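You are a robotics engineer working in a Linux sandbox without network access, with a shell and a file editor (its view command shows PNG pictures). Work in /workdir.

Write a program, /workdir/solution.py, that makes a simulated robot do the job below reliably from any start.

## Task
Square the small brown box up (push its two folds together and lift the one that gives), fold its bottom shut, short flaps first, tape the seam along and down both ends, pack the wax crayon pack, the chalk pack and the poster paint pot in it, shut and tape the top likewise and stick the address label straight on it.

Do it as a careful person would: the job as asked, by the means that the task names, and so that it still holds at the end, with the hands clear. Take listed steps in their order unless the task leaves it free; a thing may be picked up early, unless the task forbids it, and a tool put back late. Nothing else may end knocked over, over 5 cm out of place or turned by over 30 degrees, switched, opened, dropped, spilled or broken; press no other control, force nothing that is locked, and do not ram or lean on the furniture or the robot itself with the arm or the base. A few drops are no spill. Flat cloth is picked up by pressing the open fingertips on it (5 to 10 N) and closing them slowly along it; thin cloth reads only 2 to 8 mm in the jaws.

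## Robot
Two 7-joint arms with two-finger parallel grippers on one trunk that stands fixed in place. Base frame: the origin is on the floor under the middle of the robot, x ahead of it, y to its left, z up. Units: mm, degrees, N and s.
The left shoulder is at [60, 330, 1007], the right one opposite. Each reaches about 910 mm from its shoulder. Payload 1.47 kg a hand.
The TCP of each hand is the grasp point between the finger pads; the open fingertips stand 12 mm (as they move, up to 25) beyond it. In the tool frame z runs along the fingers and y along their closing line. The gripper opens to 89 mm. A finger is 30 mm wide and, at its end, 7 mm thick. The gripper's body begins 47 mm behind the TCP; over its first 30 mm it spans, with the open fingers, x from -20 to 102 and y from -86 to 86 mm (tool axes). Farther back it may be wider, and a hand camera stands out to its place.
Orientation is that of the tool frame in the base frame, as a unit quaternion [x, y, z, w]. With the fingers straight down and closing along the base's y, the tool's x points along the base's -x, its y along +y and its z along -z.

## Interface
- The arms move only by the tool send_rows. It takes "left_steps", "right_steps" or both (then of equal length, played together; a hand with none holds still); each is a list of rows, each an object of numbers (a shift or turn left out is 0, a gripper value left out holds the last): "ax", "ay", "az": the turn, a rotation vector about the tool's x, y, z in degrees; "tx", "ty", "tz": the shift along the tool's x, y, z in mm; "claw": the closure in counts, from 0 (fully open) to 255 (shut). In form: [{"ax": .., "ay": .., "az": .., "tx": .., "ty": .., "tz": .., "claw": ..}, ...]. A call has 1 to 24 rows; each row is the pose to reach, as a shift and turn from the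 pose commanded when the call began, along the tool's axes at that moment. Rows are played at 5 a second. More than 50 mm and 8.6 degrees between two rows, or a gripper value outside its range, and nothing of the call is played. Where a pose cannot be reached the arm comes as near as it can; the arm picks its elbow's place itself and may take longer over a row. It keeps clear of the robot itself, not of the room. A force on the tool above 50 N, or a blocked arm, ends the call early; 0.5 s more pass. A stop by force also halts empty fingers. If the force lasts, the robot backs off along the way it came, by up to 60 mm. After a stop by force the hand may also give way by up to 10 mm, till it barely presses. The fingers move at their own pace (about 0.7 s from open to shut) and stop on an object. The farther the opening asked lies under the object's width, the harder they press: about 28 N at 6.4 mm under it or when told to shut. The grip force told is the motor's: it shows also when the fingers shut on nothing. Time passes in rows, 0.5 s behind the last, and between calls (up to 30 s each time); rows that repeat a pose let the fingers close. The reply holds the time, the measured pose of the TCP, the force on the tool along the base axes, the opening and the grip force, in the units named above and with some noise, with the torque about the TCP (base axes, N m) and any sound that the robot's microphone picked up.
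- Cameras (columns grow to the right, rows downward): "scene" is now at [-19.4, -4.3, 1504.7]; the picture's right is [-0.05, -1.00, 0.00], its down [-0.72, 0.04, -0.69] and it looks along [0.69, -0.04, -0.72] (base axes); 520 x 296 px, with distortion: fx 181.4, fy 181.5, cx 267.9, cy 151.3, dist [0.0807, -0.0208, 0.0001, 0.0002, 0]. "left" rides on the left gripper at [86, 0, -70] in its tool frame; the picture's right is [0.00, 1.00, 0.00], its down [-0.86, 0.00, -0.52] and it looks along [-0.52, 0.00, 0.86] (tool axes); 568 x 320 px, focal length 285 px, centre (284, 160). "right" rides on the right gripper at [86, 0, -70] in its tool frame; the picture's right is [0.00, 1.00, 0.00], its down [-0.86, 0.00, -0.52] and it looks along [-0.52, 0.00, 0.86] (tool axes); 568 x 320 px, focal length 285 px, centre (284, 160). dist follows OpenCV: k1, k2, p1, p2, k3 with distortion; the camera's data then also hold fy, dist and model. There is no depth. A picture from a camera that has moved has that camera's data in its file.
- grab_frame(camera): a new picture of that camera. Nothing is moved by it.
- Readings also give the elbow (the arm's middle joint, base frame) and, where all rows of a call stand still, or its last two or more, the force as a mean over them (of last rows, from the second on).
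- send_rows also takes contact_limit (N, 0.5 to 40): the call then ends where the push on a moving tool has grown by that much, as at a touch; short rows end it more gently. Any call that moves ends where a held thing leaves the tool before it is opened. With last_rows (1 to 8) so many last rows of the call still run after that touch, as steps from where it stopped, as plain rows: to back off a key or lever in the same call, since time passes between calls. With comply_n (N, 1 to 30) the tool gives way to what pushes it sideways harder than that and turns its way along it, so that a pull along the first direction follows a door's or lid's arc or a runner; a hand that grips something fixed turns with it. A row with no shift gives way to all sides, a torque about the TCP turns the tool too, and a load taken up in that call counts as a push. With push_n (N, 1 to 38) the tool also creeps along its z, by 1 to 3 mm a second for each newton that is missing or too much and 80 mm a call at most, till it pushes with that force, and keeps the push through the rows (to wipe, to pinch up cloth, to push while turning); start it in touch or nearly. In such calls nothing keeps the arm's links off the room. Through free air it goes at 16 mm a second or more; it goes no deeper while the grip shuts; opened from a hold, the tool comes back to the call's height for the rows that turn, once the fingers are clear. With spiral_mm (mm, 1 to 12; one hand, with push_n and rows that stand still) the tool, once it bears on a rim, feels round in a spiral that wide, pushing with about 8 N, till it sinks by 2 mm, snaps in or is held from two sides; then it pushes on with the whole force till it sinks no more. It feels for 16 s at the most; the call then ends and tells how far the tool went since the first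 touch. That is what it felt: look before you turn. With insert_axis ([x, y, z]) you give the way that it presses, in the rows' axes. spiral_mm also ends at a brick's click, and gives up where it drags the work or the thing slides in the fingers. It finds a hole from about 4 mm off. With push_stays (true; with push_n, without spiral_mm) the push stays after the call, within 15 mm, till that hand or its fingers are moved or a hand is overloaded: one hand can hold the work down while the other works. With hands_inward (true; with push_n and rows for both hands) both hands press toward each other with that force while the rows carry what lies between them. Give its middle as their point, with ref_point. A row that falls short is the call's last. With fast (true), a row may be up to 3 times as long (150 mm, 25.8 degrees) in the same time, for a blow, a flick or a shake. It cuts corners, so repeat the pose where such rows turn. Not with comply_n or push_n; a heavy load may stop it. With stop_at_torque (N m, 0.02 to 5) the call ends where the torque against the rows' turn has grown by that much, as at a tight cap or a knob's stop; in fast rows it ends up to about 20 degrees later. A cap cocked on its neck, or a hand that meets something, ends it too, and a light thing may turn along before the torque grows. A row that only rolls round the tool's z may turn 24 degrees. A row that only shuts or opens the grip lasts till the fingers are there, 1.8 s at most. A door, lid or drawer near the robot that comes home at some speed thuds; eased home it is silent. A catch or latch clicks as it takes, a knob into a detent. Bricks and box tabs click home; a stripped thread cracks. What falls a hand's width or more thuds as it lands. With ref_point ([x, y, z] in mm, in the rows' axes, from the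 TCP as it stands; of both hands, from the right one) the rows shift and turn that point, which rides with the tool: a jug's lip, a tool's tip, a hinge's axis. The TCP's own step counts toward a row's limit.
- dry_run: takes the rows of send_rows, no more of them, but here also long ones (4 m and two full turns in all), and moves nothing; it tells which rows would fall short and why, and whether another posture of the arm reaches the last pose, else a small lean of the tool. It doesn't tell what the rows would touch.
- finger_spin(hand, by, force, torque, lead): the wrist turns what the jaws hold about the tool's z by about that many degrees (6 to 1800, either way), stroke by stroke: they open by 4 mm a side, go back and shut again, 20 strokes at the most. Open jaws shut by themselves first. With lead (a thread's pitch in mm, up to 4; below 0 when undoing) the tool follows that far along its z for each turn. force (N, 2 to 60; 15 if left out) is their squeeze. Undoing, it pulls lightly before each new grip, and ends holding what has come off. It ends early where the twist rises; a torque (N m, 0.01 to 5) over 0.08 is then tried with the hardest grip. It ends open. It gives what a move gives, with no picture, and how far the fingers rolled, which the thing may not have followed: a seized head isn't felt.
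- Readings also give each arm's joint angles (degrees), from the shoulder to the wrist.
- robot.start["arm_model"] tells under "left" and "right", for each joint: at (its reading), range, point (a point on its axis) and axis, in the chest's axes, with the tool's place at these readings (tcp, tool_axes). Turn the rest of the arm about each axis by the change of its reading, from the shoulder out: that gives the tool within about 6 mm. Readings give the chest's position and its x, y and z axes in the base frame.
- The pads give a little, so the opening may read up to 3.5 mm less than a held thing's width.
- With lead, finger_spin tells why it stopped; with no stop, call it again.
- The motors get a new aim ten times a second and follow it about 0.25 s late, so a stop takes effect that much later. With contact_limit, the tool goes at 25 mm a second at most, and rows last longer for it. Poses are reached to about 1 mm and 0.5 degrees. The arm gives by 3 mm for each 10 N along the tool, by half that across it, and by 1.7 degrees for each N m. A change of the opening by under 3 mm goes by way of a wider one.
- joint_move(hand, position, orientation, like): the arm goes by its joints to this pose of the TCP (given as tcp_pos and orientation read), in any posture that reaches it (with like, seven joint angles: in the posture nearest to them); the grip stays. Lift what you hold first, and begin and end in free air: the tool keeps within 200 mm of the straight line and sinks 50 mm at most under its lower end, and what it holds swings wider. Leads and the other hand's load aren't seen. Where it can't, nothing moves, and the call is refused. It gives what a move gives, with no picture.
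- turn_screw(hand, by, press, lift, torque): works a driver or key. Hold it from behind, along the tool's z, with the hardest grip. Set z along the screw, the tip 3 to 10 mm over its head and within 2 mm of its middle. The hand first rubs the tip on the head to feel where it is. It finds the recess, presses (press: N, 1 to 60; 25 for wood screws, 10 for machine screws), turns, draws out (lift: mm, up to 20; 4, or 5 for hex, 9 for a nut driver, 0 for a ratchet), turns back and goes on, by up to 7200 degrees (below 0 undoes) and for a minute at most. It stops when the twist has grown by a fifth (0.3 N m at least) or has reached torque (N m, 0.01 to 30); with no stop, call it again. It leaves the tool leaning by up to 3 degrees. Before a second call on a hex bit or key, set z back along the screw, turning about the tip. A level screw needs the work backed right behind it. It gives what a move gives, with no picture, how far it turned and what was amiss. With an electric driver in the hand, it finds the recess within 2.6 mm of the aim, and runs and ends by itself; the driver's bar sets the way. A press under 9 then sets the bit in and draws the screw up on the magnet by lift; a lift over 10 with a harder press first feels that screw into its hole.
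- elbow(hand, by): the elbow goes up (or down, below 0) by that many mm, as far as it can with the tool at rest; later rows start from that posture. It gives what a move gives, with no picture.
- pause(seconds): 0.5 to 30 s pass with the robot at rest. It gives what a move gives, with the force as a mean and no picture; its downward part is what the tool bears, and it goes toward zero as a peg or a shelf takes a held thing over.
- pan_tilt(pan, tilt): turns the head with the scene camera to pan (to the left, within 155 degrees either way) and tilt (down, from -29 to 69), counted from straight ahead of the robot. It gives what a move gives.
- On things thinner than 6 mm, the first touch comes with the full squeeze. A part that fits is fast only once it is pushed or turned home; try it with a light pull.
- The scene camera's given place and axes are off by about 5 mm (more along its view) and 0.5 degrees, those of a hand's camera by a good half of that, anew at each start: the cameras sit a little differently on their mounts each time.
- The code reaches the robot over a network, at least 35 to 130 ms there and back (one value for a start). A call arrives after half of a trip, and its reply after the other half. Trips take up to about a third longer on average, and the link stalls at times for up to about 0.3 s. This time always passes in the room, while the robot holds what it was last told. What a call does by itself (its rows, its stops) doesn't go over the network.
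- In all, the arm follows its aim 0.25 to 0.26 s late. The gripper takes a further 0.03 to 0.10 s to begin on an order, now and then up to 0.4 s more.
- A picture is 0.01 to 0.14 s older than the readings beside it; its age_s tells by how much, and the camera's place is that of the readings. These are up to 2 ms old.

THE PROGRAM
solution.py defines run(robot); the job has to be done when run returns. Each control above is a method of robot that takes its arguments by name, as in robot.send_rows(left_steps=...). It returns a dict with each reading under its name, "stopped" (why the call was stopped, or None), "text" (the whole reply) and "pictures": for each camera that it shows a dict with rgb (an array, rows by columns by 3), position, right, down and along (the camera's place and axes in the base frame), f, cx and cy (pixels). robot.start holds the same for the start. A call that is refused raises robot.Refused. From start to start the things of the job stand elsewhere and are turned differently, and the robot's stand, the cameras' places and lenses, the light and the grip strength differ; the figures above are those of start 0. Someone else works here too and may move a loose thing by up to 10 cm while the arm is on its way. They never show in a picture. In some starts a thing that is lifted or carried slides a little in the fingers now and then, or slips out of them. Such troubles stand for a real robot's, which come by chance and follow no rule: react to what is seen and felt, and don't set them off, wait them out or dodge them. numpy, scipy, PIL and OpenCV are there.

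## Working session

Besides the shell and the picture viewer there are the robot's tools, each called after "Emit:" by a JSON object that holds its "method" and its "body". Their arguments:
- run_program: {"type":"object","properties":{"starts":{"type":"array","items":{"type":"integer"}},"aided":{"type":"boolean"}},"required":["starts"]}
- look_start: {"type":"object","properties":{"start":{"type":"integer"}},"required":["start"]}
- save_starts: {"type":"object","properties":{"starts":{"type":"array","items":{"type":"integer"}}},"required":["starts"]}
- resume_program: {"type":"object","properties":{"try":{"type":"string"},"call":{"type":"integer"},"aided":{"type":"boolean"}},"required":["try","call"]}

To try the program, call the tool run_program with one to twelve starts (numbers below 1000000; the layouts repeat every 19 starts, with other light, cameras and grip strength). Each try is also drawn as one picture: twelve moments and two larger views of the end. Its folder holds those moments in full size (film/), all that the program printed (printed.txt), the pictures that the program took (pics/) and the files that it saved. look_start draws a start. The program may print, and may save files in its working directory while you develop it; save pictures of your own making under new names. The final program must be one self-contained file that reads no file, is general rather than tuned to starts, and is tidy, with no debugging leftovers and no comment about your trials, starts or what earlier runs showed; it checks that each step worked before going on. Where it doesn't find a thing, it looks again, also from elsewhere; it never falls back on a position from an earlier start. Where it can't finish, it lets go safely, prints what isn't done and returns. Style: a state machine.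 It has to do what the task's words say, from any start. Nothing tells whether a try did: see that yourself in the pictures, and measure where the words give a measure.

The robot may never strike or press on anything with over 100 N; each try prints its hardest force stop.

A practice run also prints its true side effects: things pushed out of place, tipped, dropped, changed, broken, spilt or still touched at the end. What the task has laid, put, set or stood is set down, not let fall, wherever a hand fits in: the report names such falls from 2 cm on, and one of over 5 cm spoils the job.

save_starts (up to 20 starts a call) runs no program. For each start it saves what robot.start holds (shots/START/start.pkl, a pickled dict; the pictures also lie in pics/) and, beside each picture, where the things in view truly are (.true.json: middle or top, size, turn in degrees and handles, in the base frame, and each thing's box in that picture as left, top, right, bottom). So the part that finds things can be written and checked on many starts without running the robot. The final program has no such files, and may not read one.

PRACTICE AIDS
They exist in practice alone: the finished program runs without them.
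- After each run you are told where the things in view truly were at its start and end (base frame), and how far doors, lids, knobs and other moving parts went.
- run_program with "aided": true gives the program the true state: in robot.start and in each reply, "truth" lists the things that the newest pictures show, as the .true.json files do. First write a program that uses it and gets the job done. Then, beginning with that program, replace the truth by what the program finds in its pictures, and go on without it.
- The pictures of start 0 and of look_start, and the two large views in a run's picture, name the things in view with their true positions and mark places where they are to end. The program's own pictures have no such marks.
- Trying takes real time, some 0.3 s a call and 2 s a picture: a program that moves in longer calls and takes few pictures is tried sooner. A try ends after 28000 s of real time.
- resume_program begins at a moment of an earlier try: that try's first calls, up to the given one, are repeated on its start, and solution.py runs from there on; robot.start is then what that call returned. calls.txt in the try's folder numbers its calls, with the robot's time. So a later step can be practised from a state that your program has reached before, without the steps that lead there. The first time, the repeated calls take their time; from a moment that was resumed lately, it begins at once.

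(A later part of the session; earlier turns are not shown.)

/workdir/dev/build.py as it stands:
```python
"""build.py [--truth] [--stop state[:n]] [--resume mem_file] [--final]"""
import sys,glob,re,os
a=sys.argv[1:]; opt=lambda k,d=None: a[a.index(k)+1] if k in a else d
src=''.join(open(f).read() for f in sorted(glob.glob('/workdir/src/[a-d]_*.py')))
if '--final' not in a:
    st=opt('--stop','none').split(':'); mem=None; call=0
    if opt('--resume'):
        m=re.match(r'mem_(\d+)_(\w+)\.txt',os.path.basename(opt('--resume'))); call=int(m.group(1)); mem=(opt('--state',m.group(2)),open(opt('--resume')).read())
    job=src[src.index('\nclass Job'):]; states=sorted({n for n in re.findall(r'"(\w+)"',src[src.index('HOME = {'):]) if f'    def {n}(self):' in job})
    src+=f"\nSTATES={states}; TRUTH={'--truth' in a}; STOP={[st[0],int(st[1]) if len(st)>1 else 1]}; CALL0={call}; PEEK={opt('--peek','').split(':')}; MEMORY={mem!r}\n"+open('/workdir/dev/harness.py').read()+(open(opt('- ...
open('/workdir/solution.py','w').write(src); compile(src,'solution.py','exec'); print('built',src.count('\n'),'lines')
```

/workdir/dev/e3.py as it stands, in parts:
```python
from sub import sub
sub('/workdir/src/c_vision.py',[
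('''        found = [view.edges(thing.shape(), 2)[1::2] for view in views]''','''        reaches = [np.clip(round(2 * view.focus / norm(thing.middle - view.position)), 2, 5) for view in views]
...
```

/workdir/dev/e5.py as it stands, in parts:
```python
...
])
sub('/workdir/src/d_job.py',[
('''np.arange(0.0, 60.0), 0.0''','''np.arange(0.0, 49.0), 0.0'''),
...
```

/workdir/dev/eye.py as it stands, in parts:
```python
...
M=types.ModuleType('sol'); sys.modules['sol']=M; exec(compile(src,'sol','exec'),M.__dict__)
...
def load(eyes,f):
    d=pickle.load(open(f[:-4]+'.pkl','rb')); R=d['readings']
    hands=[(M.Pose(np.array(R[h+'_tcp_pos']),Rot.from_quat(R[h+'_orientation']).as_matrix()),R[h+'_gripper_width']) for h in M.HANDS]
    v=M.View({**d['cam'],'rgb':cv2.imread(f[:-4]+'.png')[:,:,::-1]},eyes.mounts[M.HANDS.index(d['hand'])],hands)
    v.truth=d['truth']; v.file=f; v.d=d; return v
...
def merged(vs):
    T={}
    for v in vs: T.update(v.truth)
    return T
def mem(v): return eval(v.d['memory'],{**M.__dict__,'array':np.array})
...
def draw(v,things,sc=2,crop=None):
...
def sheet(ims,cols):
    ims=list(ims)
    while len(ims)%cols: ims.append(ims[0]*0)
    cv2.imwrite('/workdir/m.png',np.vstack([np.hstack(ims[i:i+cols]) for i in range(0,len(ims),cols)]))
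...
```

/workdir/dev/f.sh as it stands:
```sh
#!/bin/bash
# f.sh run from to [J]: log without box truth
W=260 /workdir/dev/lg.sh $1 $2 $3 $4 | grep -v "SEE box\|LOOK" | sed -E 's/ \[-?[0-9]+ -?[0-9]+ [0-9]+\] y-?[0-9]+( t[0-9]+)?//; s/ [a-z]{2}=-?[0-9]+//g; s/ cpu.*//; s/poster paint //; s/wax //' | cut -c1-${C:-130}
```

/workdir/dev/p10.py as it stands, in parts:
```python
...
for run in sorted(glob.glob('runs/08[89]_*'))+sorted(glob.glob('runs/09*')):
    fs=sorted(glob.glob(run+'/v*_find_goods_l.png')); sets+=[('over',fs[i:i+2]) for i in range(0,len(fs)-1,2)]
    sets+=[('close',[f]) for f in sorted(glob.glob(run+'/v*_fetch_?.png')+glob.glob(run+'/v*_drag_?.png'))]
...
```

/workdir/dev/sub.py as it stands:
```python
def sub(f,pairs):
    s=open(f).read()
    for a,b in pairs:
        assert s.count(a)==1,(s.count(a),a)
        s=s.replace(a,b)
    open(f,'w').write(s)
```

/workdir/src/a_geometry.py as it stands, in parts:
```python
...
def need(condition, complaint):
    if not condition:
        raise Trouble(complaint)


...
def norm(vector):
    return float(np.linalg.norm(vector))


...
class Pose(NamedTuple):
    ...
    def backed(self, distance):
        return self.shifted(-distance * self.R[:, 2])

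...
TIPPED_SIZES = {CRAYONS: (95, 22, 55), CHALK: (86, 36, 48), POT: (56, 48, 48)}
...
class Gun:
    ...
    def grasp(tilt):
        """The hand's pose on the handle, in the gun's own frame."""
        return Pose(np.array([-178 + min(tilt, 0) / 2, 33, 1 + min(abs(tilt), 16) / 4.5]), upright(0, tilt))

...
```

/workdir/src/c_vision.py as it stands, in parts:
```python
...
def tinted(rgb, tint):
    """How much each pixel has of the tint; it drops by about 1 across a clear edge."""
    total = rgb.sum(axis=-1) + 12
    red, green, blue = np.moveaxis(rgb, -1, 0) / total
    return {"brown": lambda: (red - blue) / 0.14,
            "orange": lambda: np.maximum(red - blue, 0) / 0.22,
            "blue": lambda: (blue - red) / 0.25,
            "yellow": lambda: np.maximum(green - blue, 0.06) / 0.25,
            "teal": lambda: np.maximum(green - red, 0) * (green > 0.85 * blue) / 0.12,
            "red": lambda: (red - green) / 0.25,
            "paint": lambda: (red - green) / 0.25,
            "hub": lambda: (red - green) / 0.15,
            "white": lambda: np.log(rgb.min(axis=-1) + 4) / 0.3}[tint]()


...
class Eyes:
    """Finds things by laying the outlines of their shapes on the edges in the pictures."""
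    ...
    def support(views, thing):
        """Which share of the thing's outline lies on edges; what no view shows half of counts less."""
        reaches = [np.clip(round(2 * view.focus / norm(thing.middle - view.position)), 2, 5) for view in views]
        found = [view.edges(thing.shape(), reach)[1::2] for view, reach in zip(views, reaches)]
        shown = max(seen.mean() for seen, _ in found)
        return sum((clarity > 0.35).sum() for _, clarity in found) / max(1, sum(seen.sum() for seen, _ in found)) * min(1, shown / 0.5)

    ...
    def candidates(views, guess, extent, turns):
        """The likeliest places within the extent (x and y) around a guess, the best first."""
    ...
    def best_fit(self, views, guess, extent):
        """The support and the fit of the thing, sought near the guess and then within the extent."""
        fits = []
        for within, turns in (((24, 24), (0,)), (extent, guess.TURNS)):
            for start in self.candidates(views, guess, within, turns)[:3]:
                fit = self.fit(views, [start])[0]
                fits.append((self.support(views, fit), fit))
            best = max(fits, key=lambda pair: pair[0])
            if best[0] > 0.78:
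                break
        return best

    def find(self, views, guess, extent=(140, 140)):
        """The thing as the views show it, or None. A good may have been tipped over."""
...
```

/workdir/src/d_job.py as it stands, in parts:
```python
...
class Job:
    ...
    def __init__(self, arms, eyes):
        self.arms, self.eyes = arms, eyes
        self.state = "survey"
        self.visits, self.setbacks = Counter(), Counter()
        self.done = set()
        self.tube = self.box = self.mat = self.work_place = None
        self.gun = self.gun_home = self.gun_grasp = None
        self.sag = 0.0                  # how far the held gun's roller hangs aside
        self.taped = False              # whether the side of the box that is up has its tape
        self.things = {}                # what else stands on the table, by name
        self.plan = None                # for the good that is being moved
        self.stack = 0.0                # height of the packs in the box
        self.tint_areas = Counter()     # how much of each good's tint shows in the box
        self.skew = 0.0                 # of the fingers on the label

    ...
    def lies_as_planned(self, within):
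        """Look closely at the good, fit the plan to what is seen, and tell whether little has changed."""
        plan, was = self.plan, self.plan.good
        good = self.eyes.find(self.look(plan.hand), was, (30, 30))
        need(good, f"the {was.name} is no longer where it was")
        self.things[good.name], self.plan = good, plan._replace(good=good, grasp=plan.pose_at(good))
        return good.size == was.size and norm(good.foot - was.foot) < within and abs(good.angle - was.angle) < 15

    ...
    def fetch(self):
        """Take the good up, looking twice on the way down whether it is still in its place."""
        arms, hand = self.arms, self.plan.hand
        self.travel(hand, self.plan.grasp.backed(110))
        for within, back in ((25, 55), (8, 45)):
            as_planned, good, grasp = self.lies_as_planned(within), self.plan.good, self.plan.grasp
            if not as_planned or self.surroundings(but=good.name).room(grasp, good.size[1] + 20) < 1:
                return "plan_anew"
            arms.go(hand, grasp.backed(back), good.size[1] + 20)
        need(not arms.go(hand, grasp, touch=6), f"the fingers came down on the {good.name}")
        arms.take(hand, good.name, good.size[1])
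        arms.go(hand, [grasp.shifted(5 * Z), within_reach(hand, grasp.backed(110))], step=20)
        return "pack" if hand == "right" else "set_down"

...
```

```bash
cd /workdir && cat > dev/p12.py <<'EOF'
# regression: goods in close looks and overviews, from the guesses that the program had
import sys,random; sys.path.insert(0,'dev')
from eye import *
random.seed(0); res={}
cl=sorted(glob.glob('runs/0[78]*/v*_fetch_?.png')); random.shuffle(cl)
cl=cl[:330]+glob.glob('runs/089_start195/v*_fetch_l.png')+glob.glob('runs/089_start310/v3*_fetch_l.png')+glob.glob('runs/089_start318/v407*.png')
ov=[]
for run in sorted(glob.glob('runs/0[78]*')):
    fs=sorted(glob.glob(run+'/v*_find_goods_l.png')); ov+=[fs[i:i+2] for i in range(0,len(fs)-1,2)]
random.shuffle(ov)
for kind,fs in [('close',[f]) for f in cl]+[('over',fs) for fs in ov[:110]]:
    e=M.Eyes(); vs=[load(e,f) for f in fs]
    try: m=mem(vs[0])
    except Exception: continue
    e.mounts[:]=m['mounts']; p=m['job']['plan']
    if kind=='close' and (not p or p.hand!=vs[0].d['hand']): continue
    g=p.good if kind=='close' else m['job']['things'].get(M.CHALK); t=g and merged(vs).get(g.name)
    if not t or t['centre'][2]>762 or t['centre'][1]<-110: continue
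    if kind=='close' and (np.linalg.norm(g.middle-t['centre'])>10 or not 40<np.linalg.norm(np.array(vs[0].d['readings'][p.hand+'_tcp_pos'])-p.grasp.p)<125): continue
    f=e.find(vs,g,(30,30) if kind=='close' else M.GOODS_EXTENT)
    d=np.linalg.norm(f.middle-t['centre']) if f else 99; s=e.support(vs,f) if f else 0
    res.setdefault((kind,g.name[:5]),[]).append((s*100,d))
    if d>5.5: print(fs[0][5:-4],g.name[:5],'%.2f %.0f'%(s,d),end='; ')
print()
for k,r in res.items(): r=np.array(r); print(k,len(r),'sup',np.percentile(r[:,0],[0,5,20,50]),'err',np.percentile(r[:,1],[50,80,95,100]))
EOF
(dev/py dev/p12.py > /tmp/before.txt 2>&1 &) ; sleep 5; dev/py - <<'EOF'
import sys; sys.path.insert(0,'dev')
from sub import sub
sub('src/c_vision.py',[("(green > 0.85 * blue)","(green > 0.76 * blue)"),
('''        fits = []
        for within, turns in (((24, 24), (0,)), (extent, guess.TURNS)):
            for start in self.candidates(views, guess, within, turns)[:3]:
''','''        fits = []
        for within, turns in (((24, 24), (0,)), (extent, guess.TURNS)):
            for start in (self.candidates(views, guess, within, turns) + [guess] * (guess.name in TIPPED_SIZES))[:3]:
''')])
sub('src/d_job.py',[('''        """Look closely at the good, fit the plan to what is seen, and tell whether little has changed."""
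''','''        """Look closely at the good, fit the plan to what is seen, and tell whether little has changed.

        If this view fails twice on a good that a new overview has shown in the same place, the overview holds.
        """
'''),
('''        need(good, f"the {was.name} is no longer where it was")
''','''        if not good:
            good, before, self.missed = was, self.missed, was
            need(before and norm(before.foot - was.foot) < 8, f"the {was.name} is no longer where it was")
'''),
('''        self.stack = 0.0 ''','''        self.missed = None              # the good that a close look last failed to find
        self.stack = 0.0 ''')])
EOF
dev/py dev/p12.py > /tmp/after.txt 2>&1; sleep 20; echo BEFORE; cut -c1-1200 /tmp/before.txt; echo AFTER; cut -c1-1200 /tmp/after.txt
```

```text
BEFORE
089_start310/v353_fetch_l poste 0.00 99; 088_start319/v212_fetch_l poste 0.95 6; 089_start195/v156_fetch_l chalk 0.69 12; 089_start195/v064_fetch_l chalk 0.69 12; 088_start319/v155_fetch_l poste 0.95 6; 089_start310/v352_fetch_l poste 0.00 99; 089_start310/v376_fetch_l poste 0.00 99; 089_start195/v133_fetch_l chalk 0.70 12; 088_start195/v036_fetch_l poste 0.86 6; 089_start310/v307_fetch_l poste 0.00 99; 089_start310/v306_fetch_l poste 0.00 99; 089_start310/v329_fetch_l poste 0.00 99; 089_start195/v110_fetch_l chalk 0.69 12; 089_start195/v087_fetch_l chalk 0.69 12; 089_start195/v110_fetch_l chalk 0.69 12; 089_start195/v087_fetch_l chalk 0.69 12; 089_start195/v133_fetch_l chalk 0.70 12; 089_start195/v064_fetch_l chalk 0.69 12; 089_start195/v156_fetch_l chalk 0.69 12; 089_start310/v330_fetch_l poste 0.00 99; 089_start310/v376_fetch_l poste 0.00 99; 089_start310/v329_fetch_l poste 0.00 99; 089_start310/v353_fetch_l poste 0.00 99; 089_start310/v375_fetch_l poste 0.00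 99; 089_start310/v306_fetch_l poste 0.00 99; 089_start310/v352_fetch_l poste 0.00 99; 089_start310/v307_fetch_l poste 0.00 99; 089_start318/v407_fetch_l poste 0.00 99; 082_start195/v379_find_goods_l chalk 0.84 6; 082_start1
('close', 'chalk') 83 sup [ 68.7  68.7  98.9 100. ] err [ 1.5  2.9 12.3 12.5]
('close', 'poste') 184 sup [ 0.   0.  77.  92.6] err [ 1.4  2.6 99.  99. ]
('close', 'wax c') 45 sup [ 94.3  97.8  99.1 100. ] err [1.7 2.3 2.6 3.2]
('over', 'chalk') 62 sup [80.3 84.  90.5 95.9] err [1.6 2.3 4.7 5.8]
AFTER
089_start310/v353_fetch_l poste 0.00 99; 088_start319/v212_fetch_l poste 0.95 6; 088_start319/v155_fetch_l poste 0.95 6; 089_start310/v352_fetch_l poste 0.00 99; 089_start310/v376_fetch_l poste 0.00 99; 089_start310/v307_fetch_l poste 0.00 99; 089_start310/v306_fetch_l poste 0.00 99; 089_start310/v329_fetch_l poste 0.00 99; 089_start310/v330_fetch_l poste 0.00 99; 089_start310/v376_fetch_l poste 0.00 99; 089_start310/v329_fetch_l poste 0.00 99; 089_start310/v353_fetch_l poste 0.00 99; 089_start310/v375_fetch_l poste 0.00 99; 089_start310/v306_fetch_l poste 0.00 99; 089_start310/v352_fetch_l poste 0.00 99; 089_start310/v307_fetch_l poste 0.00 99; 089_start318/v407_fetch_l poste 0.00 99; 
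('close', 'chalk') 83 sup [ 87.8  94.5 100.  100. ] err [1.3 2.5 3.  4.2]
('close', 'poste') 184 sup [ 0.   0.  77.  92.7] err [ 1.4  2.6 99.  99. ]
('close', 'wax c') 45 sup [ 94.3  97.8  99.1 100. ] err [1.7 2.3 2.6 3.2]
('over', 'chalk') 62 sup [80.3 89.3 92.8 97.8] err [1.6 2.4 3.  3.2]
```

```bash
cd /workdir && cat > /tmp/q3.py <<'EOF'
import sys; sys.path.insert(0,'dev')
from eye import *
ims=[]
for f in ('089_start310/v306_fetch_l.png','089_start318/v407_fetch_l.png'):
    e=M.Eyes(); v=load(e,'runs/'+f); m=mem(v); e.mounts[:]=m['mounts']; p=m['job']['plan']
    print(v.d['readings']['left_tcp_pos'],p.grasp.backed(110).p,e.support([v],p.good),np.isnan(v.rgb[...,0]).mean()); ims.append(draw(v,[p.good],1))
sheet(ims,2)
EOF
dev/py /tmp/q3.py; dev/f.sh 089_start310 302 306 | cut -c1-100; grep -E "^30[45] " runs/089_start310/log.txt | cut -c1-200; grep -n "def hand_blocks" -A 14 src/a_geometry.py
```

```text
[573.0, 51.7, 811.4] [585.2  75.2 858.5] 0.3211009174311927 0.12352002640845071
[573.0, 148.8, 810.7] [585.7 173.1 858.5] 0.42201834862385323 0.12389964788732394
302 DRY every row is in reach
===== fetch 302
303 t516 |l 586 77 856 F 0 0 0 w88
304 SEE pot sup 0.64 554 21 754 a60.2  err -1.6 -0.6 0.0
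304 SEE pot sup 0.35 560 43 758 a50.0  err 3.9 20.6 0.0 BIG
305 t518 |l 573 52 811 F 0 0 0 w68
306 SEE pot sup 0.36 554 21 754 a62.0  err -1.8 -1.2 0.0
306 SEE pot sup 0.42 542 -14 758 a60.4  err -13.6 -35.5 0.0 BIG
306 SEE pot sup 0.35 554 21 754 a60.8  err -2.0 -1.1 0.0
304 LOOK v304_fetch_l box[650 -237 734] y-88 t0
304 SEE poster paint pot sup 0.64 554 21 754 a60.2  err -1.6 -0.6 0.0 cpu 0.5
304 SEE poster paint pot sup 0.35 560 43 758 a50.0  err 3.9 20.6 0.0 BIG cpu 0.0
305 L1688 t518 |l 573 52 811 F 0 0 -0 w68 J 11 37 9 94 29 58 62 | box[650 -237 734] y-88 t0
133:def hand_blocks(opening):
134-    """The hand as blocks in its tool frame, each given by two opposite corners."""
135-    tip, half = finger_length(opening), opening / 2
136-    knuckle = np.interp(opening, [0, 53, FULL_OPENING], [52, 75, 88])
137-    finger = np.array([[(-15, half, tip - 44), (15, half + 6.5, tip)],
138-                       [(-10, half + 6.5, tip - 46), (10, half + 13, tip - 10)],
139-                       [(-14, half + 8, tip - 62), (14, (half + 18 + knuckle) / 2, tip - 46)],
140-                       [(-14, 10, tip - 88), (14, knuckle, tip - 62)]])
141-    rest = np.array([[(-22, -52, -100), (32, 52, -47)], [(-55, -20, -120), (-22, 20, -82)],
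142-                     [(75, -22, -98), (112, 22, -66)], [(-44, -48, -300), (44, 48, -100)]])
143-    return np.concatenate([finger, finger * [1, -1, 1], rest])
144-
145-
146-@functools.cache
147-def hand_points(opening):
```

View /workdir/m.png

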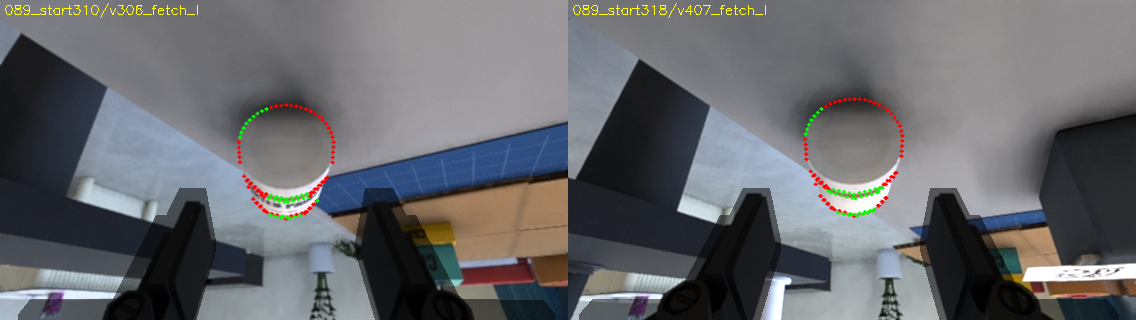

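```bash
cd /workdir && dev/py - <<'EOF'
import sys; sys.path.insert(0,'dev')
from sub import sub
sub('src/d_job.py',[('''        """Take the good up, looking twice on the way down whether it is still in its place."""
''','''        """Take the good up, looking twice on the way down whether it is still in its place.

        Of a lying pot, the second look would show only its end.
        """
'''),
("        for within, back in ((25, 55), (8, 45)):","        for within, back in [(25, 45)] if self.plan.good.lying else [(25, 55), (8, 45)]:")])
sub('src/c_vision.py',[('''        fits = []
        for within, turns in (((24, 24), (0,)), (extent, guess.TURNS)):
            for start in (self.candidates(views, guess, within, turns) + [guess] * (guess.name in TIPPED_SIZES))[:3]:
''','''        fits = []
        for within, turns in (((24, 24), (0,)), (extent, guess.TURNS)):
            for start in self.candidates(views, guess, within, turns)[:3]:
''')])
EOF
dev/py dev/p12.py | sed 's/089_start310[^;]*; //g' | cut -c1-600; dev/py dev/build.py --extra dev/inj1.py
```

```text
088_start319/v212_fetch_l poste 0.95 6; 088_start319/v155_fetch_l poste 0.95 6; 088_start195/v036_fetch_l poste 0.86 6; 089_start318/v407_fetch_l poste 0.00 99; 
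('close', 'chalk') 83 sup [ 87.8  94.5 100.  100. ] err [1.3 2.5 3.  4.2]
('close', 'poste') 184 sup [ 0.   0.  77.  92.6] err [ 1.4  2.6 99.  99. ]
('close', 'wax c') 45 sup [ 94.3  97.8  99.1 100. ] err [1.7 2.3 2.6 3.2]
('over', 'chalk') 62 sup [80.3 89.3 92.5 97.8] err [1.6 2.4 3.  3.2]
built 2003 lines
```

```bash
cd /workdir && dev/py dev/build.py --extra dev/inj1.py --stop fold_short_flaps:2
```

```text
built 2003 lines
```

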